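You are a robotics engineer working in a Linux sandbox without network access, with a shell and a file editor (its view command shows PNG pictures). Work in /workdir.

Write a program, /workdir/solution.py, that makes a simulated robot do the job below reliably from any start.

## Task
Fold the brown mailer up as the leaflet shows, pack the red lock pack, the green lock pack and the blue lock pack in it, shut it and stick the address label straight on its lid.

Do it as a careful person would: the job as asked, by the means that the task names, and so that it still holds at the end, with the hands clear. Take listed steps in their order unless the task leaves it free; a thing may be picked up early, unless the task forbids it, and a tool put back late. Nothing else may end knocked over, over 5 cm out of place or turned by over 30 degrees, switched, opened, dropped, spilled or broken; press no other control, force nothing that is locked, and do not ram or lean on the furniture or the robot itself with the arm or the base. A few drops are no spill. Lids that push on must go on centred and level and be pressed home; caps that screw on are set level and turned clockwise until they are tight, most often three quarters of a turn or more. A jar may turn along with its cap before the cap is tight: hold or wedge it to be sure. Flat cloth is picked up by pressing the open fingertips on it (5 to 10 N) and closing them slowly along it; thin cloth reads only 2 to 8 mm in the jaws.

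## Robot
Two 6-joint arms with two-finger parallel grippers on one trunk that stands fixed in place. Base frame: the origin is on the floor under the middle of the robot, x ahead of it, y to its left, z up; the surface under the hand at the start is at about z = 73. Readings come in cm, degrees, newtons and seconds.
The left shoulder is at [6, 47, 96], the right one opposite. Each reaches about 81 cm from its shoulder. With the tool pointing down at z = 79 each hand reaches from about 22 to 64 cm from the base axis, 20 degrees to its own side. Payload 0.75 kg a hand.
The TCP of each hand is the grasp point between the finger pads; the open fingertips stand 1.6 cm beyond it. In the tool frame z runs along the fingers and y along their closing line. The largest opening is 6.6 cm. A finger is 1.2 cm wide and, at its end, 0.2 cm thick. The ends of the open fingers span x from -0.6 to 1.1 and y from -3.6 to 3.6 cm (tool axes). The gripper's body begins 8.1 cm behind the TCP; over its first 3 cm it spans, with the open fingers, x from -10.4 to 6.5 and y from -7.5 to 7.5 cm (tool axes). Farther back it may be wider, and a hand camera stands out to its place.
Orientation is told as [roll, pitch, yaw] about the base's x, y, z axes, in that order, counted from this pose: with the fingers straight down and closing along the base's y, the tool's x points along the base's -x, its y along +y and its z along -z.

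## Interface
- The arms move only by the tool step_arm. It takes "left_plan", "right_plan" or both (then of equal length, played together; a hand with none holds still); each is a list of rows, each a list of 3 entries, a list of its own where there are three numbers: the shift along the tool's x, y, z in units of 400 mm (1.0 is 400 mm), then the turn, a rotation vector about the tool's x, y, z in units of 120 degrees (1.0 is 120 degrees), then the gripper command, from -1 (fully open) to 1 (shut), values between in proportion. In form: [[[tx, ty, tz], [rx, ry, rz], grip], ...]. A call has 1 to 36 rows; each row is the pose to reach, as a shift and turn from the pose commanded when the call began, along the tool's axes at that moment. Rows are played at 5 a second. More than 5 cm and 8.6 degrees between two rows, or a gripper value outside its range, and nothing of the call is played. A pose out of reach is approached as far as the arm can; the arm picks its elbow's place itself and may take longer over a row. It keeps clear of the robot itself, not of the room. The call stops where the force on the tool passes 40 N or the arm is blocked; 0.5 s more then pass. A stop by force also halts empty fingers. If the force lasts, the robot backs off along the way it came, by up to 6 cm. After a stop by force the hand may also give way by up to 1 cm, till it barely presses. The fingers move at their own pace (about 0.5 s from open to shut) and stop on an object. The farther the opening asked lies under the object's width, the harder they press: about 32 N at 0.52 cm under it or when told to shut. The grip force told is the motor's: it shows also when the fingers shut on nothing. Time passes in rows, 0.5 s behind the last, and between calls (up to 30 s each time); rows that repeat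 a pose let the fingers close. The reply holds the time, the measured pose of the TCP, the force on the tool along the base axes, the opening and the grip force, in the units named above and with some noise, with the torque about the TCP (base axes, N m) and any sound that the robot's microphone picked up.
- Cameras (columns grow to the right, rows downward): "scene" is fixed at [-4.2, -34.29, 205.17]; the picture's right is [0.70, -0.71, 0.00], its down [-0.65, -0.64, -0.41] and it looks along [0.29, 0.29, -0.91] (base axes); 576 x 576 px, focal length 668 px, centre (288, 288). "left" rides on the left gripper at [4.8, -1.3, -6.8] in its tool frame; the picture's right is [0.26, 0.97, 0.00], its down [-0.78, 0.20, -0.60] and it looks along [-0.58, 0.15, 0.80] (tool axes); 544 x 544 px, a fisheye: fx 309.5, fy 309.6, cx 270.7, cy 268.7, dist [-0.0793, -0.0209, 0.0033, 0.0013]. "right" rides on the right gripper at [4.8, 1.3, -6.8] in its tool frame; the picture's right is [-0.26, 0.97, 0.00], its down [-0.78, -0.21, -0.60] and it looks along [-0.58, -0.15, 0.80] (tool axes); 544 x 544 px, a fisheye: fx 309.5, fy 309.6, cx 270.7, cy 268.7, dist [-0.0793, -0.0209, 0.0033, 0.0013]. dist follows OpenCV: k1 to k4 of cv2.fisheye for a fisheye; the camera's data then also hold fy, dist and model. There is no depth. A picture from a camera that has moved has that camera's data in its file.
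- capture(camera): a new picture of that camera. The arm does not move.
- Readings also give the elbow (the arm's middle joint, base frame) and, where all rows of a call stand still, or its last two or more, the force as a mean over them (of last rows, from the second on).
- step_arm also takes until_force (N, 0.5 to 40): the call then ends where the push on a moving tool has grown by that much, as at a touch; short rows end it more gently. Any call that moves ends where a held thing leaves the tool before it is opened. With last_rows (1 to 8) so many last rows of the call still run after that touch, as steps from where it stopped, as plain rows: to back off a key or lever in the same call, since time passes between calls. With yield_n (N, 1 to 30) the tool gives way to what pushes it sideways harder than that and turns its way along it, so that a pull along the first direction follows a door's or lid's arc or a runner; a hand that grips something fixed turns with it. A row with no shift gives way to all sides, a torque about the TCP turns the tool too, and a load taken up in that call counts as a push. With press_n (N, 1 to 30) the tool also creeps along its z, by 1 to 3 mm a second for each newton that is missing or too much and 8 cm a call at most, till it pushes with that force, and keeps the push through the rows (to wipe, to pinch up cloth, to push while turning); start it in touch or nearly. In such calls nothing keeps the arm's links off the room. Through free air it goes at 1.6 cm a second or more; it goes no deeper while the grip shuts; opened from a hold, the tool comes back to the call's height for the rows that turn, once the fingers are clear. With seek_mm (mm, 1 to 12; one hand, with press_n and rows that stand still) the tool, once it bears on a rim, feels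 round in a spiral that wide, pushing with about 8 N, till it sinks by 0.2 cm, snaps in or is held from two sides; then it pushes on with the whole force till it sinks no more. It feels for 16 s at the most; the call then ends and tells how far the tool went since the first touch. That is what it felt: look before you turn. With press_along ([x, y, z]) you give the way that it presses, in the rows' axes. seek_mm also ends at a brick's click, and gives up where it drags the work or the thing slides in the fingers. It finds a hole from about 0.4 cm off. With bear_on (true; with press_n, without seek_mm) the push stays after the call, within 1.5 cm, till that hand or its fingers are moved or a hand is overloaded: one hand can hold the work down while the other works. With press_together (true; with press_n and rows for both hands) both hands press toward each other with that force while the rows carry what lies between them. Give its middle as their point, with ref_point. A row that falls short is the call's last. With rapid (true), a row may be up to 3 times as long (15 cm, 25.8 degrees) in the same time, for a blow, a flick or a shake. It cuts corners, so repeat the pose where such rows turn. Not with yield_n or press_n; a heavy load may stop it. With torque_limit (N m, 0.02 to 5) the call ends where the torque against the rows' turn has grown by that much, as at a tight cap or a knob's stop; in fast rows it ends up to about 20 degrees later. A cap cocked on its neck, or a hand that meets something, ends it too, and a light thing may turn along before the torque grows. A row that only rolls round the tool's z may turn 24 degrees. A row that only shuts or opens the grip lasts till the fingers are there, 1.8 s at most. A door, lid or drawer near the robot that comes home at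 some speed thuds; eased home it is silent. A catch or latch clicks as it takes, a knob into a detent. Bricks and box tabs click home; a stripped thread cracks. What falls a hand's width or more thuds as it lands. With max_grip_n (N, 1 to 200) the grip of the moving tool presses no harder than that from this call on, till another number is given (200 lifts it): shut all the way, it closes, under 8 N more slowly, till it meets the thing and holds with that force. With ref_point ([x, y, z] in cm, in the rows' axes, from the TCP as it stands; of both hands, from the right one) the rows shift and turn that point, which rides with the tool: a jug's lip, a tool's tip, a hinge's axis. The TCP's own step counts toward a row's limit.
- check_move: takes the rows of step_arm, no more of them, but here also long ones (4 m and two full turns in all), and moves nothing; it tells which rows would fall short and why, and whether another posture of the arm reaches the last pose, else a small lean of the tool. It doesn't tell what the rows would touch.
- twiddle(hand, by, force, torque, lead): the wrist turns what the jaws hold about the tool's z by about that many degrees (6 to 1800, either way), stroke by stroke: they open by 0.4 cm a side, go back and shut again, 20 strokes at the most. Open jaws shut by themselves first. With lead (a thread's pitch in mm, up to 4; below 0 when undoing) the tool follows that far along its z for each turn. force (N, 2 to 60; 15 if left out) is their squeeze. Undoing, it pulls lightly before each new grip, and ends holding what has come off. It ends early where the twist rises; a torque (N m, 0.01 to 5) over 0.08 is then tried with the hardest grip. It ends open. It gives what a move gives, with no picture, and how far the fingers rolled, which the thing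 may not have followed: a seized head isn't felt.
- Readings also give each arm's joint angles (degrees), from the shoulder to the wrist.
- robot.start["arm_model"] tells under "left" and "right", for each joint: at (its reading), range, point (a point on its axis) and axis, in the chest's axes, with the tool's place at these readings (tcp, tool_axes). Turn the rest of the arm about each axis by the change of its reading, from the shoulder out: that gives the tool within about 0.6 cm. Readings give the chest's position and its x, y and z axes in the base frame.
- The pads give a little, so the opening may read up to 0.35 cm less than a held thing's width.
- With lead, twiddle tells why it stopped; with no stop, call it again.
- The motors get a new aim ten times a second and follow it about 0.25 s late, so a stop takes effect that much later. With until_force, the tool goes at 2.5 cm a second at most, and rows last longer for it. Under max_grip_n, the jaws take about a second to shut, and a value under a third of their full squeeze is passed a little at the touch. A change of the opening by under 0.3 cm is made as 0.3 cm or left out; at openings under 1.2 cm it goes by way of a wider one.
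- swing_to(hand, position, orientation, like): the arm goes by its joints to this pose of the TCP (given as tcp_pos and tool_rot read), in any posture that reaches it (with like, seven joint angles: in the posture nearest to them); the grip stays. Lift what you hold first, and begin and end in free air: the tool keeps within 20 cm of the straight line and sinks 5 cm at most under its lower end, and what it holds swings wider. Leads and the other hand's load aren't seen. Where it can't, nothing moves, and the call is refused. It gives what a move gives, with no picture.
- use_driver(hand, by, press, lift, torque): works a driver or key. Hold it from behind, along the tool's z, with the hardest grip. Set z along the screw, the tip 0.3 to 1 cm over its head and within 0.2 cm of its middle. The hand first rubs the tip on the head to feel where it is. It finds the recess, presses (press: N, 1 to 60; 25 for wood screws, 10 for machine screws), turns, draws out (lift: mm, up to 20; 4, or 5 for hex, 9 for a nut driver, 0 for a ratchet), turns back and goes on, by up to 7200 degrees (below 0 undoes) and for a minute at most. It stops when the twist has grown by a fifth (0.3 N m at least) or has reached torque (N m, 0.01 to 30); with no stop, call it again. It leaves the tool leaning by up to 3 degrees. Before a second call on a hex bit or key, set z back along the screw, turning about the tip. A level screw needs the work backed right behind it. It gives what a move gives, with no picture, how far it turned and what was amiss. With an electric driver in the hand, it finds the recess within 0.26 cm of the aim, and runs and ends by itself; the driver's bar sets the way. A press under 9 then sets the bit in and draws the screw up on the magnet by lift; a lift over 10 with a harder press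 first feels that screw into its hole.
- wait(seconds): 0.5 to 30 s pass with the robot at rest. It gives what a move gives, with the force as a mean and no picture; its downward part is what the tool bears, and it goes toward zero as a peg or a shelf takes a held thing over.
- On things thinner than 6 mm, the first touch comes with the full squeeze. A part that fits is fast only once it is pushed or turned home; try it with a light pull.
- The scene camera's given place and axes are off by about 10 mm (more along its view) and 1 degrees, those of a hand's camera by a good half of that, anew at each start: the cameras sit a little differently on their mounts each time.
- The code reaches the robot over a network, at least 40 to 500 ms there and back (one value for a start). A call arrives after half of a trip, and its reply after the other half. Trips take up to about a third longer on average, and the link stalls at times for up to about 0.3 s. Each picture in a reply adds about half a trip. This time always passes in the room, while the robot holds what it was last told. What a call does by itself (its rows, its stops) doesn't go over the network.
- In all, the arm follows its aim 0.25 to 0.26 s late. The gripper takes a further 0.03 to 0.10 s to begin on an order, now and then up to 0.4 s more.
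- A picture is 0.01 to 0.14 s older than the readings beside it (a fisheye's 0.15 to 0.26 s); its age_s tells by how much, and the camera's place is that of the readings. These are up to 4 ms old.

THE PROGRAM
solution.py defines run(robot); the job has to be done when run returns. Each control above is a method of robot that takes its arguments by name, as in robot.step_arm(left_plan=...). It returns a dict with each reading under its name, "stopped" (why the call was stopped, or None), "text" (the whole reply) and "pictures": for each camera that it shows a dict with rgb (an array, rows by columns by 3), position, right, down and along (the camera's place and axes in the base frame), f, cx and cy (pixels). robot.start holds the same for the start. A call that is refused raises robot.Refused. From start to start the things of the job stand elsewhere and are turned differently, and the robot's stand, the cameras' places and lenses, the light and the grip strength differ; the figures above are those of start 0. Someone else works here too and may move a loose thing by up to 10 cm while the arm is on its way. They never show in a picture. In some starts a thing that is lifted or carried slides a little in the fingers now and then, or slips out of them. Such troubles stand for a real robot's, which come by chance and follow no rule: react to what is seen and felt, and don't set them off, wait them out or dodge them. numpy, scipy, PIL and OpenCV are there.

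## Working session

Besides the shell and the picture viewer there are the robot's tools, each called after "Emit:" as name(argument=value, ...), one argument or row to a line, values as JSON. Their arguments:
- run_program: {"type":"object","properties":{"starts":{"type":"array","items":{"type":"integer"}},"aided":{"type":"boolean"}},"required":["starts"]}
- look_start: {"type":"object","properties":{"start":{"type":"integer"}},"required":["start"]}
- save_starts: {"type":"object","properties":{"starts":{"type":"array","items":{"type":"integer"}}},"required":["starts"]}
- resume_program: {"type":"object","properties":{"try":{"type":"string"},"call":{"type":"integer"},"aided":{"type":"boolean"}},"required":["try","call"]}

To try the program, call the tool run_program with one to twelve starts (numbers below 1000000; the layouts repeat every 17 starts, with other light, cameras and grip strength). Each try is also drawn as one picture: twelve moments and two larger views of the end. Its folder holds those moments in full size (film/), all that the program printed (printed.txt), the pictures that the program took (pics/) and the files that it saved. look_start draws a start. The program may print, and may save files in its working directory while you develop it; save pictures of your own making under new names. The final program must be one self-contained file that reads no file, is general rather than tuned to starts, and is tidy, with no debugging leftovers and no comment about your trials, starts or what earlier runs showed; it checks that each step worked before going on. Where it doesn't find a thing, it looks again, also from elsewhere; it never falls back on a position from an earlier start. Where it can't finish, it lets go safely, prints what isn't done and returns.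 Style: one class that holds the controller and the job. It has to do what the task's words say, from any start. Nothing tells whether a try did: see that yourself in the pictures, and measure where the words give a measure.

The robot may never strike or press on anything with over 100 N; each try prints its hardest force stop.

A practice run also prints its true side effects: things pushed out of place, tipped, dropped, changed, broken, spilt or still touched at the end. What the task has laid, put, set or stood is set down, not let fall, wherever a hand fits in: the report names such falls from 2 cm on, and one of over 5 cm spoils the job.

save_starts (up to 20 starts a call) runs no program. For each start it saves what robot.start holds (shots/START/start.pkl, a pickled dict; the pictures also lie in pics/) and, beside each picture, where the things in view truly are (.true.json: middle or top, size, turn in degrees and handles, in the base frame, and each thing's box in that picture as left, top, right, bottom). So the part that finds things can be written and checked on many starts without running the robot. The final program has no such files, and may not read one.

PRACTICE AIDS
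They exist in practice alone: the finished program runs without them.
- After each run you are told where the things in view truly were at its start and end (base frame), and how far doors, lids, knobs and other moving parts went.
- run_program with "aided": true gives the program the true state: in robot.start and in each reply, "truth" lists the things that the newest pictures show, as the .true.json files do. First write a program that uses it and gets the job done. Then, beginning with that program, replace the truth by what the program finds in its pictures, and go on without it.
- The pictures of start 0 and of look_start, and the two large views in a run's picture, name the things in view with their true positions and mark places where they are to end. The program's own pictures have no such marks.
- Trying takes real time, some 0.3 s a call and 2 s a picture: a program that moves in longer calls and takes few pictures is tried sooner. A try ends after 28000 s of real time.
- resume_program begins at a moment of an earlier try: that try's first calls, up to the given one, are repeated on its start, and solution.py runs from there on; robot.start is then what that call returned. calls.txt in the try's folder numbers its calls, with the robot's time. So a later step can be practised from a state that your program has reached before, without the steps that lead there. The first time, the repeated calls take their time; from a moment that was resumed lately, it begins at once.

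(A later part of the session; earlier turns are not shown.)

Emit:
run_program(
  starts=[118,114,124,125,126,127,128,129,130,131,132,133],
)

```text
start 118: the program ran to its end; ended at 1046 s after 485 calls; force stops 0; side effects: none; picture: runs/107_start118/film.png
truly, at the start (base frame, cm): brown mailer middle [30.2, -8.4, 73.1], turned -96.0 degrees; red lock pack middle [26.3, 25.1, 74.0], turned 130.0 degrees; brown mailer inside top [30.6, -8.4, 73.3], turned -96.0 degrees; green lock pack middle [51.6, 20.4, 74.0], turned 109.0 degrees; blue lock pack middle [37.6, 21.4, 74.0], turned 167.0 degrees; address label middle [44.9, -34.2, 80.5], turned -113.0 degrees; brown mailer back wall middle [39.2, -9.4, 73.1], turned to -0.0 degrees (shut 90.0, open 0.0); brown mailer right back ear middle [37.8, -20.9, 73.1], turned to 0.0 degrees (shut 90.0, open 0.0); brown mailer lid middle [48.1, -10.3, 73.1], turned to -0.0 degrees (shut 90.0, open 0.0); brown mailer right lid wing middle [47.0, -20.8, 73.1], turned to 0.0 degrees (shut 90.0, open 0.0); brown mailer right outer wall middle [28.8, -20.8, 73.1], turned to -0.0 degrees (shut 90.0, open 0.0); brown mailer right wall top middle [28.5, -24.2, 73.1], turned to 0.0 degrees (shut 90.0, open 0.0); brown mailer left back ear middle [40.4, 2.2, 73.1], turned to 0.0 degrees (shut 90.0, open 0.0); brown mailer left lid wing middle [49.3, 0.1, 73.1], turned to 0.0 degrees (shut 90.0, open 0.0); brown mailer tuck flap middle [56.5, -11.3, 73.1], turned to -0.0 degrees (shut 90.0, open 0.0); brown mailer right inner wall middle [28.1, -27.6, 73.1], turned to 0.0 degrees (shut 90.0, open 0.0)
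truly, at the end (base frame, cm): brown mailer middle [39.7, 0.6, 73.1], turned -90.0 degrees; address label middle [39.8, -2.1, 79.4], turned -90.0 degrees; brown mailer right wall top middle [39.7, -8.4, 79.5], turned to 80.2 degrees (shut 90.0, open 0.0); brown mailer left wall top middle [39.8, 9.6, 79.5], turned to 82.7 degrees (shut 90.0, open 0.0); brown mailer right outer wall middle [39.7, -8.8, 76.3], turned to 89.6 degrees (shut 90.0, open 0.0); brown mailer right inner wall middle [39.7, -8.0, 76.5], turned to 99.0 degrees (shut 90.0, open 0.0); brown mailer right lid wing middle [39.8, -7.1, 76.9], turned to 103.1 degrees (shut 90.0, open 0.0); brown mailer left outer wall middle [39.8, 9.9, 76.3], turned to 89.6 degrees (shut 90.0, open 0.0); brown mailer left lid wing middle [39.8, 8.5, 76.9], turned to 96.0 degrees (shut 90.0, open 0.0); brown mailer left inner wall middle [39.8, 9.2, 76.4], turned to 96.6 degrees (shut 90.0, open 0.0); brown mailer left front ear middle [36.5, 9.6, 76.2], turned to 89.5 degrees (shut 90.0, open 0.0); brown mailer lid middle [39.8, 0.6, 79.2], turned to 91.5 degrees (shut 90.0, open 0.0); brown mailer back wall middle [45.6, 0.6, 76.3], turned to 90.8 degrees (shut 90.0, open 0.0); label feeder middle [48.4, -35.7, 76.7], turned -113.0 degrees; brown mailer tuck flap middle [34.1, 0.6, 76.2], turned to 88.1 degrees (shut 90.0, open 0.0); brown mailer front wall middle [33.8, 0.6, 76.3], turned to 89.5 degrees (shut 90.0, open 0.0)
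truly, parts that move: brown mailer back wall turns from 90 (shut) to 0 (open) degrees: -0 at the start, -0.1 to 119.2 on the way, 90.8 at the end; brown mailer right back ear turns from 90 (shut) to 0 (open) degrees: 0 at the start, -65.6 to 144.1 on the way, 89.5 at the end; brown mailer lid turns from 90 (shut) to 0 (open) degrees: -0 at the start, -60.8 to 91.5 on the way, 91.5 at the end; brown mailer right lid wing turns from 90 (shut) to 0 (open) degrees: 0 at the start, 0 to 172 on the way, 103.1 at the end; brown mailer right outer wall turns from 90 (shut) to 0 (open) degrees: -0 at the start, -0.3 to 90.4 on the way, 89.6 at the end; brown mailer right wall top turns from 90 (shut) to 0 (open) degrees: 0 at the start, -1.4 to 98 on the way, 80.2 at the end; brown mailer left back ear turns from 90 (shut) to 0 (open) degrees: 0 at the start, -78.8 to 145.1 on the way, 89.5 at the end; brown mailer left lid wing turns from 90 (shut) to 0 (open) degrees: 0 at the start, -0.1 to 172 on the way, 96 at the end
The mailer is folded, packed, shut and labelled.

start 114: the program ran to its end; ended at 1137 s after 499 calls; force stops 3, the hardest at 40 N; side effects: none; picture: runs/107_start114/film.png
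truly, at the start (base frame, cm): brown mailer middle [31.1, -2.3, 73.1], turned -107.0 degrees; red lock pack middle [29.9, 26.5, 74.0], turned 97.0 degrees; brown mailer inside top [31.4, -2.4, 73.3], turned -107.0 degrees; green lock pack middle [40.9, 25.3, 74.0], turned 15.0 degrees; blue lock pack middle [52.4, 18.4, 74.0], turned 173.0 degrees; address label middle [33.5, -37.1, 80.5], turned -91.0 degrees; brown mailer left wall top middle [35.7, 13.0, 73.1], turned to 0.0 degrees (shut 90.0, open 0.0); brown mailer left outer wall middle [34.7, 9.6, 73.1], turned to -0.0 degrees (shut 90.0, open 0.0); brown mailer left inner wall middle [36.7, 16.3, 73.1], turned to 0.0 degrees (shut 90.0, open 0.0); brown mailer left front ear middle [25.9, 11.4, 73.1], turned to -0.0 degrees (shut 90.0, open 0.0); brown mailer right back ear middle [36.2, -16.0, 73.1], turned to 0.0 degrees (shut 90.0, open 0.0); brown mailer right outer wall middle [27.4, -14.3, 73.1], turned to -0.0 degrees (shut 90.0, open 0.0); brown mailer back wall middle [39.7, -5.0, 73.1], turned to -0.0 degrees (shut 90.0, open 0.0); brown mailer right wall top middle [26.4, -17.6, 73.1], turned to 0.0 degrees (shut 90.0, open 0.0); brown mailer left back ear middle [43.0, 6.2, 73.1], turned to 0.0 degrees (shut 90.0, open 0.0); brown mailer right inner wall middle [25.4, -20.9, 73.1], turned to 0.0 degrees (shut 90.0, open 0.0)
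truly, at the end (base frame, cm): brown mailer middle [39.7, 1.3, 73.1], turned -89.0 degrees; address label middle [39.5, -1.2, 79.4], turned -89.0 degrees; brown mailer right wall top middle [39.9, -7.7, 79.5], turned to 82.8 degrees (shut 90.0, open 0.0); brown mailer left wall top middle [39.6, 10.3, 79.5], turned to 80.5 degrees (shut 90.0, open 0.0); brown mailer right outer wall middle [39.9, -8.0, 76.3], turned to 89.6 degrees (shut 90.0, open 0.0); brown mailer right inner wall middle [39.9, -7.3, 76.4], turned to 96.5 degrees (shut 90.0, open 0.0); brown mailer right lid wing middle [40.0, -6.4, 76.9], turned to 103.1 degrees (shut 90.0, open 0.0); brown mailer left outer wall middle [39.6, 10.7, 76.3], turned to 89.6 degrees (shut 90.0, open 0.0); brown mailer left lid wing middle [39.7, 9.3, 76.9], turned to 95.5 degrees (shut 90.0, open 0.0); brown mailer left inner wall middle [39.6, 10.0, 76.5], turned to 98.8 degrees (shut 90.0, open 0.0); brown mailer left front ear middle [36.3, 10.3, 76.2], turned to 89.5 degrees (shut 90.0, open 0.0); brown mailer lid middle [39.8, 1.3, 79.2], turned to 91.5 degrees (shut 90.0, open 0.0); brown mailer back wall middle [45.6, 1.4, 76.3], turned to 90.8 degrees (shut 90.0, open 0.0); brown mailer tuck flap middle [34.1, 1.2, 76.2], turned to 88.1 degrees (shut 90.0, open 0.0); brown mailer front wall middle [33.8, 1.2, 76.3], turned to 89.4 degrees (shut 90.0, open 0.0); label feeder middle [37.3, -37.1, 76.7], turned -91.0 degrees
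truly, parts that move: brown mailer left wall top turns from 90 (shut) to 0 (open) degrees: 0 at the start, -4.9 to 93.9 on the way, 80.5 at the end; brown mailer left outer wall turns from 90 (shut) to 0 (open) degrees: -0 at the start, -1.2 to 90.4 on the way, 89.6 at the end; brown mailer left inner wall turns from 90 (shut) to 0 (open) degrees: 0 at the start, 0 to 110.6 on the way, 98.8 at the end; brown mailer left front ear turns from 90 (shut) to 0 (open) degrees: -0 at the start, -33.6 to 144.5 on the way, 89.5 at the end; brown mailer right back ear turns from 90 (shut) to 0 (open) degrees: 0 at the start, -56.6 to 141.8 on the way, 89.5 at the end; brown mailer right outer wall turns from 90 (shut) to 0 (open) degrees: -0 at the start, -0.4 to 90.4 on the way, 89.6 at the end; brown mailer back wall turns from 90 (shut) to 0 (open) degrees: -0 at the start, -0 to 100.4 on the way, 90.8 at the end; brown mailer right wall top turns from 90 (shut) to 0 (open) degrees: 0 at the start, -0.6 to 98.4 on the way, 82.8 at the end
The mailer is folded, packed, shut and labelled.

start 124: the program ran to its end; ended at 1227 s after 497 calls; force stops 0; side effects: none; picture: runs/107_start124/film.png
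truly, at the start (base frame, cm): brown mailer middle [25.8, 4.2, 73.1], turned -72.0 degrees; red lock pack middle [28.0, 29.5, 74.0], turned -87.0 degrees; brown mailer inside top [26.2, 4.4, 73.3], turned -72.0 degrees; green lock pack middle [39.0, 31.0, 74.0], turned 113.0 degrees; blue lock pack middle [47.7, 21.5, 74.2], turned 121.0 degrees; address label middle [33.9, -33.8, 80.5], turned -81.0 degrees; brown mailer right back ear middle [37.9, -4.0, 73.2], turned to -0.0 degrees (shut 90.0, open 0.0); brown mailer right outer wall middle [29.7, -7.6, 73.1], turned to -0.0 degrees (shut 90.0, open 0.0); brown mailer right wall top middle [30.8, -10.9, 73.1], turned to -0.0 degrees (shut 90.0, open 0.0); brown mailer right inner wall middle [31.9, -14.2, 73.1], turned to -0.0 degrees (shut 90.0, open 0.0); brown mailer back wall middle [34.4, 7.1, 73.1], turned to -0.0 degrees (shut 90.0, open 0.0); brown mailer right lid wing middle [46.2, -0.1, 73.1], turned to 0.0 degrees (shut 90.0, open 0.0); brown mailer right front ear middle [21.0, -9.6, 73.1], turned to -0.0 degrees (shut 90.0, open 0.0); brown mailer lid middle [42.8, 9.9, 73.1], turned to -0.0 degrees (shut 90.0, open 0.0); brown mailer front wall middle [17.2, 1.4, 73.1], turned to 0.0 degrees (shut 90.0, open 0.0); brown mailer left back ear middle [30.6, 18.1, 73.1], turned to 0.0 degrees (shut 90.0, open 0.0)
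truly, at the end (base frame, cm): brown mailer middle [39.6, 0.7, 73.1], turned -89.0 degrees; address label middle [39.5, -1.8, 79.4], turned -88.0 degrees; brown mailer right wall top middle [39.7, -8.3, 79.5], turned to 81.3 degrees (shut 90.0, open 0.0); brown mailer left wall top middle [39.5, 9.8, 79.5], turned to 80.8 degrees (shut 90.0, open 0.0); brown mailer right outer wall middle [39.7, -8.6, 76.3], turned to 89.6 degrees (shut 90.0, open 0.0); brown mailer right inner wall middle [39.7, -7.9, 76.5], turned to 98.0 degrees (shut 90.0, open 0.0); brown mailer right lid wing middle [39.7, -6.9, 76.9], turned to 103.1 degrees (shut 90.0, open 0.0); brown mailer left outer wall middle [39.5, 10.1, 76.3], turned to 89.6 degrees (shut 90.0, open 0.0); brown mailer left lid wing middle [39.6, 8.7, 76.9], turned to 97.2 degrees (shut 90.0, open 0.0); brown mailer left inner wall middle [39.5, 9.4, 76.5], turned to 98.5 degrees (shut 90.0, open 0.0); brown mailer left front ear middle [36.2, 9.7, 76.2], turned to 89.5 degrees (shut 90.0, open 0.0); brown mailer lid middle [39.6, 0.7, 79.2], turned to 91.5 degrees (shut 90.0, open 0.0); label feeder middle [37.6, -33.2, 76.7], turned -81.0 degrees; brown mailer back wall middle [45.4, 0.8, 76.3], turned to 90.8 degrees (shut 90.0, open 0.0); brown mailer tuck flap middle [33.9, 0.7, 76.2], turned to 88.1 degrees (shut 90.0, open 0.0); brown mailer front wall middle [33.6, 0.7, 76.3], turned to 89.5 degrees (shut 90.0, open 0.0)
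truly, parts that move: brown mailer right back ear turns from 90 (shut) to 0 (open) degrees: -0 at the start, -60.1 to 147.1 on the way, 89.5 at the end; brown mailer right outer wall turns from 90 (shut) to 0 (open) degrees: -0 at the start, -0.1 to 90.4 on the way, 89.6 at the end; brown mailer right wall top turns from 90 (shut) to 0 (open) degrees: -0 at the start, -0.6 to 98.1 on the way, 81.3 at the end; brown mailer right inner wall turns from 90 (shut) to 0 (open) degrees: -0 at the start, -0 to 109.2 on the way, 98 at the end; brown mailer back wall turns from 90 (shut) to 0 (open) degrees: -0 at the start, -0.1 to 126.9 on the way, 90.8 at the end; brown mailer right lid wing turns from 90 (shut) to 0 (open) degrees: 0 at the start, -0.2 to 172 on the way, 103.1 at the end; brown mailer right front ear turns from 90 (shut) to 0 (open) degrees: -0 at the start, -58.1 to 155.9 on the way, 89.5 at the end; brown mailer lid turns from 90 (shut) to 0 (open) degrees: -0 at the start, -63.7 to 91.5 on the way, 91.5 at the end
The mailer is folded, packed, shut and labelled.

start 125: the program ran to its end; ended at 1135 s after 427 calls; force stops 0; side effects: none; picture: runs/107_start125/film.png
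truly, at the start (base frame, cm): brown mailer middle [27.4, -3.2, 73.1], turned -96.0 degrees; red lock pack middle [33.2, 27.2, 74.0], turned -103.0 degrees; brown mailer inside top [27.8, -3.2, 73.3], turned -96.0 degrees; green lock pack middle [59.7, 28.5, 74.0], turned 35.0 degrees; blue lock pack middle [52.0, 14.5, 74.0], turned 54.0 degrees; address label middle [33.4, -31.8, 80.5], turned -90.0 degrees; brown mailer back wall middle [36.4, -4.1, 73.1], turned to -0.0 degrees (shut 90.0, open 0.0); brown mailer right back ear middle [35.2, -15.6, 73.1], turned to 0.0 degrees (shut 90.0, open 0.0); brown mailer right outer wall middle [26.2, -15.7, 73.1], turned to -0.0 degrees (shut 90.0, open 0.0); brown mailer lid middle [45.3, -4.9, 73.1], turned to -0.0 degrees (shut 90.0, open 0.0); brown mailer right lid wing middle [44.3, -15.4, 73.1], turned to 0.0 degrees (shut 90.0, open 0.0); brown mailer right wall top middle [25.9, -19.1, 73.1], turned to 0.0 degrees (shut 90.0, open 0.0); brown mailer right inner wall middle [25.5, -22.5, 73.1], turned to 0.0 degrees (shut 90.0, open 0.0); brown mailer left inner wall middle [29.3, 16.1, 73.1], turned to 0.0 degrees (shut 90.0, open 0.0); brown mailer left back ear middle [37.4, 7.5, 73.1], turned to 0.0 degrees (shut 90.0, open 0.0); brown mailer left wall top middle [28.9, 12.7, 73.1], turned to 0.0 degrees (shut 90.0, open 0.0)
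truly, at the end (base frame, cm): brown mailer middle [39.8, 0.9, 73.1], turned -89.0 degrees; address label middle [39.8, -1.6, 79.4], turned -88.0 degrees; brown mailer right wall top middle [40.0, -8.1, 79.5], turned to 82.8 degrees (shut 90.0, open 0.0); brown mailer left wall top middle [39.6, 10.0, 79.5], turned to 83.5 degrees (shut 90.0, open 0.0); brown mailer right outer wall middle [40.0, -8.4, 76.3], turned to 89.6 degrees (shut 90.0, open 0.0); brown mailer right inner wall middle [40.0, -7.7, 76.4], turned to 96.5 degrees (shut 90.0, open 0.0); brown mailer right lid wing middle [40.1, -6.7, 76.9], turned to 103.1 degrees (shut 90.0, open 0.0); brown mailer left outer wall middle [39.6, 10.3, 76.3], turned to 89.6 degrees (shut 90.0, open 0.0); brown mailer left lid wing middle [39.7, 9.0, 76.9], turned to 92.9 degrees (shut 90.0, open 0.0); brown mailer left inner wall middle [39.6, 9.6, 76.4], turned to 95.8 degrees (shut 90.0, open 0.0); brown mailer left front ear middle [36.3, 9.9, 76.2], turned to 89.5 degrees (shut 90.0, open 0.0); label feeder middle [37.2, -31.8, 76.7], turned -90.0 degrees; brown mailer lid middle [39.9, 0.9, 79.2], turned to 91.5 degrees (shut 90.0, open 0.0); brown mailer back wall middle [45.7, 1.1, 76.3], turned to 90.8 degrees (shut 90.0, open 0.0); brown mailer tuck flap middle [34.2, 0.8, 76.2], turned to 88.1 degrees (shut 90.0, open 0.0); brown mailer front wall middle [33.9, 0.8, 76.3], turned to 89.5 degrees (shut 90.0, open 0.0)
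truly, parts that move: brown mailer back wall turns from 90 (shut) to 0 (open) degrees: -0 at the start, -0.1 to 121.2 on the way, 90.8 at the end; brown mailer right back ear turns from 90 (shut) to 0 (open) degrees: 0 at the start, -49.9 to 143.5 on the way, 89.5 at the end; brown mailer right outer wall turns from 90 (shut) to 0 (open) degrees: -0 at the start, -0.2 to 90.4 on the way, 89.6 at the end; brown mailer lid turns from 90 (shut) to 0 (open) degrees: -0 at the start, -63.9 to 91.5 on the way, 91.5 at the end; brown mailer right lid wing turns from 90 (shut) to 0 (open) degrees: 0 at the start, -0.5 to 172 on the way, 103.1 at the end; brown mailer right wall top turns from 90 (shut) to 0 (open) degrees: 0 at the start, -0.5 to 98.5 on the way, 82.8 at the end; brown mailer right inner wall turns from 90 (shut) to 0 (open) degrees: 0 at the start, 0 to 108.7 on the way, 96.5 at the end; brown mailer left inner wall turns from 90 (shut) to 0 (open) degrees: 0 at the start, 0 to 109.6 on the way, 95.8 at the end
The mailer is folded, packed, shut and labelled.

start 126: the program ran to its end; ended at 1057 s after 485 calls; force stops 2, the hardest at 41 N; side effects: none; picture: runs/107_start126/film.png
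truly, at the start (base frame, cm): brown mailer middle [30.5, -5.2, 73.1], turned -53.0 degrees; red lock pack middle [28.2, 18.0, 74.0], turned -102.0 degrees; brown mailer inside top [30.8, -4.9, 73.3], turned -53.0 degrees; green lock pack middle [46.4, 23.3, 74.0], turned -79.0 degrees; blue lock pack middle [50.7, 10.7, 74.3], turned -58.0 degrees; address label middle [43.7, -37.4, 80.5], turned -71.0 degrees; brown mailer left lid wing middle [38.6, 14.1, 73.1], turned to 0.0 degrees (shut 90.0, open 0.0); brown mailer left back ear middle [30.7, 9.5, 73.1], turned to 0.0 degrees (shut 90.0, open 0.0); brown mailer lid middle [44.9, 5.6, 73.1], turned to -0.0 degrees (shut 90.0, open 0.0); brown mailer tuck flap middle [51.7, 10.8, 73.1], turned to -0.0 degrees (shut 90.0, open 0.0); brown mailer back wall middle [37.8, 0.3, 73.1], turned to -0.0 degrees (shut 90.0, open 0.0); brown mailer left outer wall middle [23.0, 4.8, 73.1], turned to -0.0 degrees (shut 90.0, open 0.0); brown mailer left wall top middle [20.9, 7.6, 73.1], turned to 0.0 degrees (shut 90.0, open 0.0); brown mailer right outer wall middle [38.0, -15.2, 73.1], turned to -0.0 degrees (shut 90.0, open 0.0); brown mailer left inner wall middle [18.9, 10.3, 73.1], turned to 0.0 degrees (shut 90.0, open 0.0); brown mailer right front ear middle [30.4, -19.8, 73.1], turned to -0.0 degrees (shut 90.0, open 0.0)
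truly, at the end (base frame, cm): brown mailer middle [38.9, 1.1, 73.1], turned -90.0 degrees; address label middle [39.1, -1.7, 79.4], turned -89.0 degrees; brown mailer left wall top middle [38.9, 10.1, 79.5], turned to 80.1 degrees (shut 90.0, open 0.0); brown mailer right wall top middle [38.8, -8.0, 79.5], turned to 81.5 degrees (shut 90.0, open 0.0); brown mailer left outer wall middle [39.0, 10.4, 76.3], turned to 89.6 degrees (shut 90.0, open 0.0); brown mailer left lid wing middle [39.0, 9.1, 76.9], turned to 92.5 degrees (shut 90.0, open 0.0); brown mailer right outer wall middle [38.8, -8.3, 76.3], turned to 89.6 degrees (shut 90.0, open 0.0); brown mailer left inner wall middle [38.9, 9.7, 76.5], turned to 99.1 degrees (shut 90.0, open 0.0); brown mailer right inner wall middle [38.8, -7.6, 76.5], turned to 97.7 degrees (shut 90.0, open 0.0); brown mailer right lid wing middle [38.9, -6.6, 76.9], turned to 103.1 degrees (shut 90.0, open 0.0); brown mailer left front ear middle [35.7, 10.1, 76.2], turned to 89.5 degrees (shut 90.0, open 0.0); brown mailer lid middle [38.9, 1.1, 79.2], turned to 91.5 degrees (shut 90.0, open 0.0); brown mailer back wall middle [44.7, 1.0, 76.3], turned to 90.8 degrees (shut 90.0, open 0.0); label feeder middle [47.3, -36.2, 76.7], turned -71.0 degrees; brown mailer tuck flap middle [33.3, 1.1, 76.2], turned to 88.1 degrees (shut 90.0, open 0.0); brown mailer front wall middle [32.9, 1.1, 76.3], turned to 89.6 degrees (shut 90.0, open 0.0)
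truly, parts that move: brown mailer left lid wing turns from 90 (shut) to 0 (open) degrees: 0 at the start, 0 to 172 on the way, 92.5 at the end; brown mailer left back ear turns from 90 (shut) to 0 (open) degrees: 0 at the start, -78.8 to 145.8 on the way, 89.5 at the end; brown mailer lid turns from 90 (shut) to 0 (open) degrees: -0 at the start, -65.5 to 91.5 on the way, 91.5 at the end; brown mailer tuck flap turns from 90 (shut) to 0 (open) degrees: -0 at the start, -0 to 114.8 on the way, 88.1 at the end; brown mailer back wall turns from 90 (shut) to 0 (open) degrees: -0 at the start, -0.1 to 107.1 on the way, 90.8 at the end; brown mailer left outer wall turns from 90 (shut) to 0 (open) degrees: -0 at the start, -0.1 to 90.4 on the way, 89.6 at the end; brown mailer left wall top turns from 90 (shut) to 0 (open) degrees: 0 at the start, -1.5 to 92 on the way, 80.1 at the end; brown mailer right outer wall turns from 90 (shut) to 0 (open) degrees: -0 at the start, -0.2 to 90.4 on the way, 89.6 at the end
The mailer is folded, packed, shut and labelled.

start 127: the program ran to its end; ended at 914 s after 418 calls; force stops 0; side effects: none; picture: runs/107_start127/film.png
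truly, at the start (base frame, cm): brown mailer middle [29.6, -7.0, 73.1], turned -91.0 degrees; red lock pack middle [31.5, 23.4, 74.0], turned -171.0 degrees; brown mailer inside top [30.0, -7.0, 73.3], turned -91.0 degrees; green lock pack middle [64.4, 24.0, 74.0], turned 76.0 degrees; blue lock pack middle [48.1, 14.5, 74.0], turned -61.0 degrees; address label middle [43.5, -35.4, 80.5], turned -68.0 degrees; brown mailer left inner wall middle [29.9, 12.5, 73.1], turned to 0.0 degrees (shut 90.0, open 0.0); brown mailer left wall top middle [29.8, 9.0, 73.1], turned to 0.0 degrees (shut 90.0, open 0.0); brown mailer left back ear middle [38.7, 4.5, 73.1], turned to 0.0 degrees (shut 90.0, open 0.0); brown mailer left outer wall middle [29.8, 5.5, 73.1], turned to -0.0 degrees (shut 90.0, open 0.0); brown mailer right outer wall middle [29.4, -19.5, 73.1], turned to -0.0 degrees (shut 90.0, open 0.0); brown mailer right back ear middle [38.3, -18.7, 73.1], turned to 0.0 degrees (shut 90.0, open 0.0); brown mailer left lid wing middle [47.7, 3.3, 73.1], turned to 0.0 degrees (shut 90.0, open 0.0); brown mailer back wall middle [38.6, -7.1, 73.1], turned to -0.0 degrees (shut 90.0, open 0.0); brown mailer right wall top middle [29.3, -22.9, 73.1], turned to 0.0 degrees (shut 90.0, open 0.0); brown mailer left front ear middle [20.8, 4.8, 73.1], turned to -0.0 degrees (shut 90.0, open 0.0)
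truly, at the end (base frame, cm): brown mailer middle [39.1, 0.9, 73.1], turned -90.0 degrees; address label middle [39.3, -1.7, 79.5], turned -90.0 degrees; brown mailer right wall top middle [39.1, -8.1, 79.5], turned to 80.1 degrees (shut 90.0, open 0.0); brown mailer left wall top middle [39.1, 10.0, 79.5], turned to 82.8 degrees (shut 90.0, open 0.0); brown mailer right outer wall middle [39.1, -8.4, 76.3], turned to 89.6 degrees (shut 90.0, open 0.0); brown mailer right inner wall middle [39.1, -7.7, 76.5], turned to 99.2 degrees (shut 90.0, open 0.0); brown mailer right lid wing middle [39.2, -6.7, 76.9], turned to 103.1 degrees (shut 90.0, open 0.0); brown mailer left outer wall middle [39.1, 10.3, 76.3], turned to 89.6 degrees (shut 90.0, open 0.0); brown mailer left lid wing middle [39.2, 9.0, 76.9], turned to 92.5 degrees (shut 90.0, open 0.0); brown mailer left inner wall middle [39.1, 9.6, 76.4], turned to 96.5 degrees (shut 90.0, open 0.0); brown mailer left front ear middle [35.8, 10.0, 76.2], turned to 89.5 degrees (shut 90.0, open 0.0); brown mailer lid middle [39.2, 0.9, 79.2], turned to 91.5 degrees (shut 90.0, open 0.0); label feeder middle [47.1, -34.0, 76.7], turned -68.0 degrees; brown mailer back wall middle [44.9, 1.0, 76.3], turned to 90.8 degrees (shut 90.0, open 0.0); brown mailer tuck flap middle [33.5, 0.9, 76.2], turned to 88.1 degrees (shut 90.0, open 0.0); brown mailer front wall middle [33.2, 0.9, 76.3], turned to 89.5 degrees (shut 90.0, open 0.0)
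truly, parts that move: brown mailer left inner wall turns from 90 (shut) to 0 (open) degrees: 0 at the start, 0 to 109.9 on the way, 96.5 at the end; brown mailer left wall top turns from 90 (shut) to 0 (open) degrees: 0 at the start, -0.5 to 98.2 on the way, 82.8 at the end; brown mailer left back ear turns from 90 (shut) to 0 (open) degrees: 0 at the start, -78.8 to 146.3 on the way, 89.5 at the end; brown mailer left outer wall turns from 90 (shut) to 0 (open) degrees: -0 at the start, -0.3 to 90.4 on the way, 89.6 at the end; brown mailer right outer wall turns from 90 (shut) to 0 (open) degrees: -0 at the start, -0.2 to 90.4 on the way, 89.6 at the end; brown mailer right back ear turns from 90 (shut) to 0 (open) degrees: 0 at the start, -54 to 141.3 on the way, 89.5 at the end; brown mailer left lid wing turns from 90 (shut) to 0 (open) degrees: 0 at the start, 0 to 172 on the way, 92.5 at the end; brown mailer back wall turns from 90 (shut) to 0 (open) degrees: -0 at the start, -0.1 to 108.7 on the way, 90.8 at the end
The mailer is folded, packed, shut and labelled.

start 128: the program ran to its end; ended at 867 s after 410 calls; force stops 5, the hardest at 40 N; side effects: none; picture: runs/107_start128/film.png
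truly, at the start (base frame, cm): brown mailer middle [30.3, 0.9, 73.2], turned -68.0 degrees; red lock pack middle [32.4, 25.9, 74.0], turned 6.0 degrees; brown mailer inside top [30.6, 1.0, 73.3], turned -68.0 degrees; green lock pack middle [50.2, 15.8, 74.3], turned -3.0 degrees; blue lock pack middle [57.0, 16.5, 74.2], turned 172.0 degrees; address label middle [33.4, -36.6, 80.5], turned -97.0 degrees; brown mailer right outer wall middle [35.0, -10.7, 73.2], turned to -0.0 degrees (shut 90.0, open 0.0); brown mailer right wall top middle [36.3, -13.9, 73.2], turned to -0.0 degrees (shut 90.0, open 0.0); brown mailer left lid wing middle [42.9, 17.5, 73.1], turned to 0.0 degrees (shut 90.0, open 0.0); brown mailer right inner wall middle [37.7, -17.1, 73.2], turned to -0.0 degrees (shut 90.0, open 0.0); brown mailer right front ear middle [26.4, -13.3, 73.2], turned to -0.0 degrees (shut 90.0, open 0.0); brown mailer right back ear middle [42.9, -6.5, 73.2], turned to -0.0 degrees (shut 90.0, open 0.0); brown mailer left back ear middle [34.1, 15.0, 73.2], turned to 0.0 degrees (shut 90.0, open 0.0); brown mailer front wall middle [21.9, -2.6, 73.1], turned to 0.0 degrees (shut 90.0, open 0.0); brown mailer back wall middle [38.7, 4.3, 73.2], turned to 0.0 degrees (shut 90.0, open 0.0); brown mailer lid middle [46.9, 7.7, 73.1], turned to -0.0 degrees (shut 90.0, open 0.0)
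truly, at the end (base frame, cm): brown mailer middle [32.8, 1.1, 73.1], turned -90.0 degrees; red lock pack middle [33.1, -1.4, 74.3], turned 88.0 degrees; brown mailer inside top [33.2, 1.1, 73.3], turned -90.0 degrees; green lock pack middle [60.1, 22.1, 76.0], turned 40.0 degrees; blue lock pack middle [63.1, 22.8, 74.0], turned -98.0 degrees; address label middle [33.4, -36.6, 80.5], turned -97.0 degrees; brown mailer left lid wing middle [41.4, 11.7, 84.6], turned to 6.4 degrees (shut 90.0, open 0.0); brown mailer right lid wing middle [41.7, -9.4, 84.5], turned to 0.1 degrees (shut 90.0, open 0.0); brown mailer right wall top middle [32.8, -7.9, 79.5], turned to 80.3 degrees (shut 90.0, open 0.0); brown mailer left wall top middle [32.7, 10.1, 79.5], turned to 80.8 degrees (shut 90.0, open 0.0); brown mailer right outer wall middle [32.8, -8.3, 76.3], turned to 89.6 degrees (shut 90.0, open 0.0); brown mailer left outer wall middle [32.7, 10.4, 76.3], turned to 89.6 degrees (shut 90.0, open 0.0); brown mailer left back ear middle [36.1, 10.1, 76.2], turned to 89.5 degrees (shut 90.0, open 0.0); brown mailer left inner wall middle [32.7, 9.7, 76.5], turned to 98.4 degrees (shut 90.0, open 0.0); brown mailer left front ear middle [29.5, 10.1, 76.2], turned to 89.5 degrees (shut 90.0, open 0.0); brown mailer tuck flap middle [45.9, 1.2, 91.8], turned to 0.1 degrees (shut 90.0, open 0.0)
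truly, parts that move: brown mailer right outer wall turns from 90 (shut) to 0 (open) degrees: -0 at the start, -0.7 to 90.4 on the way, 89.6 at the end; brown mailer right wall top turns from 90 (shut) to 0 (open) degrees: -0 at the start, -0.6 to 97.7 on the way, 80.3 at the end; brown mailer left lid wing turns from 90 (shut) to 0 (open) degrees: 0 at the start, 0 to 38.8 on the way, 6.4 at the end; brown mailer right inner wall turns from 90 (shut) to 0 (open) degrees: -0 at the start, -0.2 to 109.6 on the way, 98.9 at the end; brown mailer right front ear turns from 90 (shut) to 0 (open) degrees: -0 at the start, -51.5 to 155.6 on the way, 89.5 at the end; brown mailer right back ear turns from 90 (shut) to 0 (open) degrees: -0 at the start, -45.1 to 130.5 on the way, 89.5 at the end; brown mailer left back ear turns from 90 (shut) to 0 (open) degrees: 0 at the start, -78.8 to 140.9 on the way, 89.5 at the end; brown mailer front wall turns from 90 (shut) to 0 (open) degrees: 0 at the start, 0 to 152.9 on the way, 90.1 at the end
Stopped, as the green pack could not be picked up. Not done: packing it, shutting it, labelling it.

start 129: the program ran to its end; ended at 1332 s after 545 calls; force stops 0; side effects: none; picture: runs/107_start129/film.png
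truly, at the start (base frame, cm): brown mailer middle [30.3, -12.0, 73.1], turned -80.0 degrees; red lock pack middle [28.2, 17.7, 74.0], turned -17.0 degrees; brown mailer inside top [30.7, -11.9, 73.3], turned -80.0 degrees; green lock pack middle [41.7, 15.7, 74.0], turned 69.0 degrees; blue lock pack middle [63.7, 17.7, 74.0], turned 58.0 degrees; address label middle [40.3, -37.2, 80.5], turned -121.0 degrees; brown mailer left inner wall middle [26.8, 7.1, 73.1], turned to 0.0 degrees (shut 90.0, open 0.0); brown mailer left wall top middle [27.4, 3.7, 73.1], turned to 0.0 degrees (shut 90.0, open 0.0); brown mailer left back ear middle [37.0, 1.0, 73.1], turned to 0.0 degrees (shut 90.0, open 0.0); brown mailer left outer wall middle [28.1, 0.3, 73.1], turned to -0.0 degrees (shut 90.0, open 0.0); brown mailer right outer wall middle [32.5, -24.3, 73.1], turned to -0.0 degrees (shut 90.0, open 0.0); brown mailer right back ear middle [41.1, -21.8, 73.1], turned to 0.0 degrees (shut 90.0, open 0.0); brown mailer right wall top middle [33.1, -27.7, 73.1], turned to 0.0 degrees (shut 90.0, open 0.0); brown mailer right inner wall middle [33.7, -31.1, 73.1], turned to 0.0 degrees (shut 90.0, open 0.0); brown mailer left lid wing middle [46.1, 1.6, 73.1], turned to 0.0 degrees (shut 90.0, open 0.0); brown mailer back wall middle [39.2, -10.4, 73.1], turned to -0.0 degrees (shut 90.0, open 0.0)
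truly, at the end (base frame, cm): brown mailer middle [40.2, -2.0, 73.1], turned -89.0 degrees; address label middle [40.3, -4.6, 79.4], turned -89.0 degrees; brown mailer right wall top middle [40.4, -11.0, 79.5], turned to 79.9 degrees (shut 90.0, open 0.0); brown mailer left wall top middle [39.9, 7.0, 79.5], turned to 80.9 degrees (shut 90.0, open 0.0); brown mailer right outer wall middle [40.4, -11.4, 76.3], turned to 89.6 degrees (shut 90.0, open 0.0); brown mailer right inner wall middle [40.4, -10.6, 76.5], turned to 99.3 degrees (shut 90.0, open 0.0); brown mailer right lid wing middle [40.4, -9.7, 76.9], turned to 103.1 degrees (shut 90.0, open 0.0); brown mailer left outer wall middle [39.9, 7.3, 76.3], turned to 89.6 degrees (shut 90.0, open 0.0); brown mailer left lid wing middle [40.1, 6.1, 76.9], turned to 93.3 degrees (shut 90.0, open 0.0); brown mailer left inner wall middle [40.0, 6.6, 76.5], turned to 98.4 degrees (shut 90.0, open 0.0); brown mailer left front ear middle [36.6, 6.9, 76.2], turned to 89.5 degrees (shut 90.0, open 0.0); brown mailer lid middle [40.2, -2.0, 79.2], turned to 91.5 degrees (shut 90.0, open 0.0); brown mailer back wall middle [46.0, -1.9, 76.3], turned to 90.8 degrees (shut 90.0, open 0.0); label feeder middle [43.6, -39.1, 76.7], turned -121.0 degrees; brown mailer tuck flap middle [34.5, -2.1, 76.2], turned to 88.1 degrees (shut 90.0, open 0.0); brown mailer front wall middle [34.2, -2.2, 76.3], turned to 89.4 degrees (shut 90.0, open 0.0)
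truly, parts that move: brown mailer left inner wall turns from 90 (shut) to 0 (open) degrees: 0 at the start, -0.1 to 110.5 on the way, 98.4 at the end; brown mailer left wall top turns from 90 (shut) to 0 (open) degrees: 0 at the start, -0.8 to 96.5 on the way, 80.9 at the end; brown mailer left back ear turns from 90 (shut) to 0 (open) degrees: 0 at the start, -77.4 to 149.7 on the way, 89.5 at the end; brown mailer left outer wall turns from 90 (shut) to 0 (open) degrees: -0 at the start, -0.3 to 90.4 on the way, 89.6 at the end; brown mailer right outer wall turns from 90 (shut) to 0 (open) degrees: -0 at the start, -1.8 to 90.4 on the way, 89.6 at the end; brown mailer right back ear turns from 90 (shut) to 0 (open) degrees: 0 at the start, -54.3 to 142.7 on the way, 89.5 at the end; brown mailer right wall top turns from 90 (shut) to 0 (open) degrees: 0 at the start, -0.6 to 97.9 on the way, 79.9 at the end; brown mailer right inner wall turns from 90 (shut) to 0 (open) degrees: 0 at the start, 0 to 109.7 on the way, 99.3 at the end
The mailer is folded, packed, shut and labelled.

start 130: the program ran to its end; ended at 999 s after 435 calls; force stops 0; side effects: none; picture: runs/107_start130/film.png
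truly, at the start (base frame, cm): brown mailer middle [26.7, 9.0, 73.2], turned -104.0 degrees; red lock pack middle [53.2, 19.1, 74.2], turned 119.0 degrees; brown mailer inside top [27.1, 8.9, 73.3], turned -104.0 degrees; green lock pack middle [26.2, 32.0, 74.2], turned 172.0 degrees; blue lock pack middle [58.5, 31.7, 74.0], turned -86.0 degrees; address label middle [35.4, -33.2, 80.5], turned -85.0 degrees; brown mailer right outer wall middle [23.7, -3.1, 73.1], turned to -0.0 degrees (shut 90.0, open 0.0); brown mailer right back ear middle [32.6, -4.4, 73.2], turned to -0.0 degrees (shut 90.0, open 0.0); brown mailer right wall top middle [22.8, -6.5, 73.1], turned to 0.0 degrees (shut 90.0, open 0.0); brown mailer right inner wall middle [22.0, -9.8, 73.1], turned to 0.0 degrees (shut 90.0, open 0.0); brown mailer left inner wall middle [31.4, 27.9, 73.1], turned to 0.0 degrees (shut 90.0, open 0.0); brown mailer left back ear middle [38.2, 18.1, 73.2], turned to -0.0 degrees (shut 90.0, open 0.0); brown mailer left wall top middle [30.6, 24.5, 73.1], turned to -0.0 degrees (shut 90.0, open 0.0); brown mailer right front ear middle [15.2, -0.1, 73.1], turned to 0.0 degrees (shut 90.0, open 0.0); brown mailer left outer wall middle [29.7, 21.2, 73.2], turned to -0.0 degrees (shut 90.0, open 0.0); brown mailer back wall middle [35.5, 6.8, 73.2], turned to -0.0 degrees (shut 90.0, open 0.0)
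truly, at the end (base frame, cm): brown mailer middle [39.2, 0.9, 73.1], turned -91.0 degrees; address label middle [39.0, -1.9, 79.4], turned -89.0 degrees; brown mailer right wall top middle [39.1, -8.2, 79.5], turned to 80.0 degrees (shut 90.0, open 0.0); brown mailer left wall top middle [39.3, 9.9, 79.5], turned to 83.6 degrees (shut 90.0, open 0.0); brown mailer right outer wall middle [39.1, -8.5, 76.3], turned to 89.6 degrees (shut 90.0, open 0.0); brown mailer right inner wall middle [39.1, -7.8, 76.5], turned to 99.3 degrees (shut 90.0, open 0.0); brown mailer right lid wing middle [39.2, -6.8, 76.9], turned to 103.0 degrees (shut 90.0, open 0.0); brown mailer left outer wall middle [39.3, 10.2, 76.3], turned to 89.6 degrees (shut 90.0, open 0.0); brown mailer left inner wall middle [39.3, 9.5, 76.4], turned to 95.7 degrees (shut 90.0, open 0.0); brown mailer left lid wing middle [39.4, 8.5, 76.9], turned to 103.0 degrees (shut 90.0, open 0.0); brown mailer left front ear middle [36.0, 9.9, 76.2], turned to 89.5 degrees (shut 90.0, open 0.0); label feeder middle [39.2, -32.8, 76.7], turned -85.0 degrees; brown mailer lid middle [39.3, 0.9, 79.2], turned to 91.5 degrees (shut 90.0, open 0.0); brown mailer back wall middle [45.0, 0.8, 76.3], turned to 90.8 degrees (shut 90.0, open 0.0); brown mailer tuck flap middle [33.6, 0.9, 76.2], turned to 88.1 degrees (shut 90.0, open 0.0); brown mailer front wall middle [33.3, 0.9, 76.3], turned to 89.6 degrees (shut 90.0, open 0.0)
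truly, parts that move: brown mailer right outer wall turns from 90 (shut) to 0 (open) degrees: -0 at the start, -0.2 to 90.4 on the way, 89.6 at the end; brown mailer right back ear turns from 90 (shut) to 0 (open) degrees: -0 at the start, -62.7 to 136.6 on the way, 89.5 at the end; brown mailer right wall top turns from 90 (shut) to 0 (open) degrees: 0 at the start, -1.2 to 97.9 on the way, 80 at the end; brown mailer right inner wall turns from 90 (shut) to 0 (open) degrees: 0 at the start, 0 to 109.7 on the way, 99.3 at the end; brown mailer left inner wall turns from 90 (shut) to 0 (open) degrees: 0 at the start, -0.1 to 109.7 on the way, 95.7 at the end; brown mailer left back ear turns from 90 (shut) to 0 (open) degrees: -0 at the start, -78.8 to 142.5 on the way, 89.5 at the end; brown mailer left wall top turns from 90 (shut) to 0 (open) degrees: -0 at the start, -0.5 to 97.4 on the way, 83.6 at the end; brown mailer right front ear turns from 90 (shut) to 0 (open) degrees: 0 at the start, -44.1 to 149.5 on the way, 89.5 at the end
The mailer is folded, packed, shut and labelled.

start 131: the program ran to its end; ended at 939 s after 428 calls; force stops 0; side effects: none; picture: runs/107_start131/film.png
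truly, at the start (base frame, cm): brown mailer middle [31.1, -2.3, 73.1], turned -107.0 degrees; red lock pack middle [29.9, 26.5, 74.0], turned 97.0 degrees; brown mailer inside top [31.4, -2.4, 73.3], turned -107.0 degrees; green lock pack middle [40.9, 25.3, 74.0], turned 15.0 degrees; blue lock pack middle [52.4, 18.4, 74.0], turned 173.0 degrees; address label middle [33.5, -37.1, 80.5], turned -91.0 degrees; brown mailer back wall middle [39.7, -5.0, 73.1], turned to -0.0 degrees (shut 90.0, open 0.0); brown mailer right back ear middle [36.2, -16.0, 73.1], turned to 0.0 degrees (shut 90.0, open 0.0); brown mailer right outer wall middle [27.4, -14.3, 73.1], turned to -0.0 degrees (shut 90.0, open 0.0); brown mailer right wall top middle [26.4, -17.6, 73.1], turned to 0.0 degrees (shut 90.0, open 0.0); brown mailer lid middle [48.2, -7.5, 73.1], turned to -0.0 degrees (shut 90.0, open 0.0); brown mailer front wall middle [22.4, 0.3, 73.1], turned to 0.0 degrees (shut 90.0, open 0.0); brown mailer right lid wing middle [45.2, -17.6, 73.1], turned to 0.0 degrees (shut 90.0, open 0.0); brown mailer left back ear middle [43.0, 6.2, 73.1], turned to 0.0 degrees (shut 90.0, open 0.0); brown mailer right front ear middle [19.1, -10.8, 73.1], turned to -0.0 degrees (shut 90.0, open 0.0); brown mailer left outer wall middle [34.7, 9.6, 73.1], turned to -0.0 degrees (shut 90.0, open 0.0)
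truly, at the end (base frame, cm): brown mailer middle [39.5, 0.8, 73.1], turned -90.0 degrees; address label middle [39.4, -1.8, 79.4], turned -90.0 degrees; brown mailer right wall top middle [39.5, -8.3, 79.5], turned to 82.1 degrees (shut 90.0, open 0.0); brown mailer left wall top middle [39.5, 9.8, 79.5], turned to 77.4 degrees (shut 90.0, open 0.0); brown mailer right outer wall middle [39.5, -8.6, 76.3], turned to 89.6 degrees (shut 90.0, open 0.0); brown mailer right inner wall middle [39.5, -7.9, 76.4], turned to 97.2 degrees (shut 90.0, open 0.0); brown mailer right lid wing middle [39.6, -6.9, 76.9], turned to 103.1 degrees (shut 90.0, open 0.0); brown mailer left outer wall middle [39.5, 10.1, 76.3], turned to 89.7 degrees (shut 90.0, open 0.0); brown mailer left lid wing middle [39.6, 8.8, 76.9], turned to 93.8 degrees (shut 90.0, open 0.0); brown mailer left inner wall middle [39.5, 9.4, 76.5], turned to 101.8 degrees (shut 90.0, open 0.0); brown mailer left front ear middle [36.2, 9.8, 76.2], turned to 89.5 degrees (shut 90.0, open 0.0); brown mailer lid middle [39.6, 0.8, 79.2], turned to 91.5 degrees (shut 90.0, open 0.0); brown mailer back wall middle [45.4, 0.8, 76.3], turned to 90.8 degrees (shut 90.0, open 0.0); brown mailer tuck flap middle [33.9, 0.8, 76.2], turned to 88.1 degrees (shut 90.0, open 0.0); brown mailer front wall middle [33.6, 0.8, 76.3], turned to 89.5 degrees (shut 90.0, open 0.0); label feeder middle [37.3, -37.1, 76.7], turned -91.0 degrees
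truly, parts that move: brown mailer back wall turns from 90 (shut) to 0 (open) degrees: -0 at the start, -0.1 to 119.5 on the way, 90.8 at the end; brown mailer right back ear turns from 90 (shut) to 0 (open) degrees: 0 at the start, -44.8 to 144.9 on the way, 89.5 at the end; brown mailer right outer wall turns from 90 (shut) to 0 (open) degrees: -0 at the start, -2.5 to 90.4 on the way, 89.6 at the end; brown mailer right wall top turns from 90 (shut) to 0 (open) degrees: 0 at the start, -0.5 to 98.5 on the way, 82.1 at the end; brown mailer lid turns from 90 (shut) to 0 (open) degrees: -0 at the start, -59.8 to 91.5 on the way, 91.5 at the end; brown mailer front wall turns from 90 (shut) to 0 (open) degrees: 0 at the start, 0 to 154.5 on the way, 89.5 at the end; brown mailer right lid wing turns from 90 (shut) to 0 (open) degrees: 0 at the start, 0 to 172 on the way, 103.1 at the end; brown mailer left back ear turns from 90 (shut) to 0 (open) degrees: 0 at the start, -78.4 to 143.8 on the way, 89.5 at the end
The mailer is folded, packed, shut and labelled.

start 132: the program ran to its end; ended at 1195 s after 459 calls; force stops 0; side effects: none; picture: runs/107_start132/film.png
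truly, at the start (base frame, cm): brown mailer middle [23.9, -6.0, 73.1], turned -82.0 degrees; red lock pack middle [21.3, 22.8, 74.0], turned 13.0 degrees; brown mailer inside top [24.2, -5.9, 73.3], turned -82.0 degrees; green lock pack middle [31.2, 22.1, 74.0], turned -74.0 degrees; blue lock pack middle [40.6, 22.2, 74.0], turned -93.0 degrees; address label middle [49.8, -33.9, 80.5], turned -124.0 degrees; brown mailer left lid wing middle [40.1, 7.1, 73.1], turned to 0.0 degrees (shut 90.0, open 0.0); brown mailer left back ear middle [31.0, 6.8, 73.1], turned to 0.0 degrees (shut 90.0, open 0.0); brown mailer left inner wall middle [21.0, 13.2, 73.1], turned to 0.0 degrees (shut 90.0, open 0.0); brown mailer left wall top middle [21.5, 9.8, 73.1], turned to 0.0 degrees (shut 90.0, open 0.0); brown mailer left outer wall middle [22.0, 6.4, 73.1], turned to -0.0 degrees (shut 90.0, open 0.0); brown mailer back wall middle [32.8, -4.6, 73.1], turned to -0.0 degrees (shut 90.0, open 0.0); brown mailer lid middle [41.6, -3.3, 73.1], turned to -0.0 degrees (shut 90.0, open 0.0); brown mailer right back ear middle [34.4, -16.2, 73.1], turned to 0.0 degrees (shut 90.0, open 0.0); brown mailer right outer wall middle [25.7, -18.3, 73.1], turned to -0.0 degrees (shut 90.0, open 0.0); brown mailer tuck flap middle [50.0, -2.1, 73.1], turned to -0.0 degrees (shut 90.0, open 0.0)
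truly, at the end (base frame, cm): brown mailer middle [39.8, 1.2, 73.1], turned -89.0 degrees; address label middle [39.9, -1.4, 79.4], turned -89.0 degrees; brown mailer right wall top middle [40.0, -7.8, 79.5], turned to 80.4 degrees (shut 90.0, open 0.0); brown mailer left wall top middle [39.7, 10.2, 79.5], turned to 79.9 degrees (shut 90.0, open 0.0); brown mailer right outer wall middle [40.0, -8.2, 76.3], turned to 89.6 degrees (shut 90.0, open 0.0); brown mailer right inner wall middle [40.0, -7.5, 76.5], turned to 98.8 degrees (shut 90.0, open 0.0); brown mailer right lid wing middle [40.1, -6.5, 76.9], turned to 103.1 degrees (shut 90.0, open 0.0); brown mailer left outer wall middle [39.7, 10.5, 76.3], turned to 89.6 degrees (shut 90.0, open 0.0); brown mailer left lid wing middle [39.8, 9.2, 76.9], turned to 94.8 degrees (shut 90.0, open 0.0); brown mailer left inner wall middle [39.7, 9.8, 76.5], turned to 99.3 degrees (shut 90.0, open 0.0); brown mailer left front ear middle [36.4, 10.1, 76.2], turned to 89.5 degrees (shut 90.0, open 0.0); brown mailer lid middle [39.9, 1.2, 79.2], turned to 91.5 degrees (shut 90.0, open 0.0); brown mailer back wall middle [45.7, 1.3, 76.3], turned to 90.8 degrees (shut 90.0, open 0.0); brown mailer tuck flap middle [34.2, 1.1, 76.2], turned to 88.1 degrees (shut 90.0, open 0.0); brown mailer front wall middle [33.9, 1.1, 76.3], turned to 89.4 degrees (shut 90.0, open 0.0); label feeder middle [53.0, -36.0, 76.7], turned -124.0 degrees
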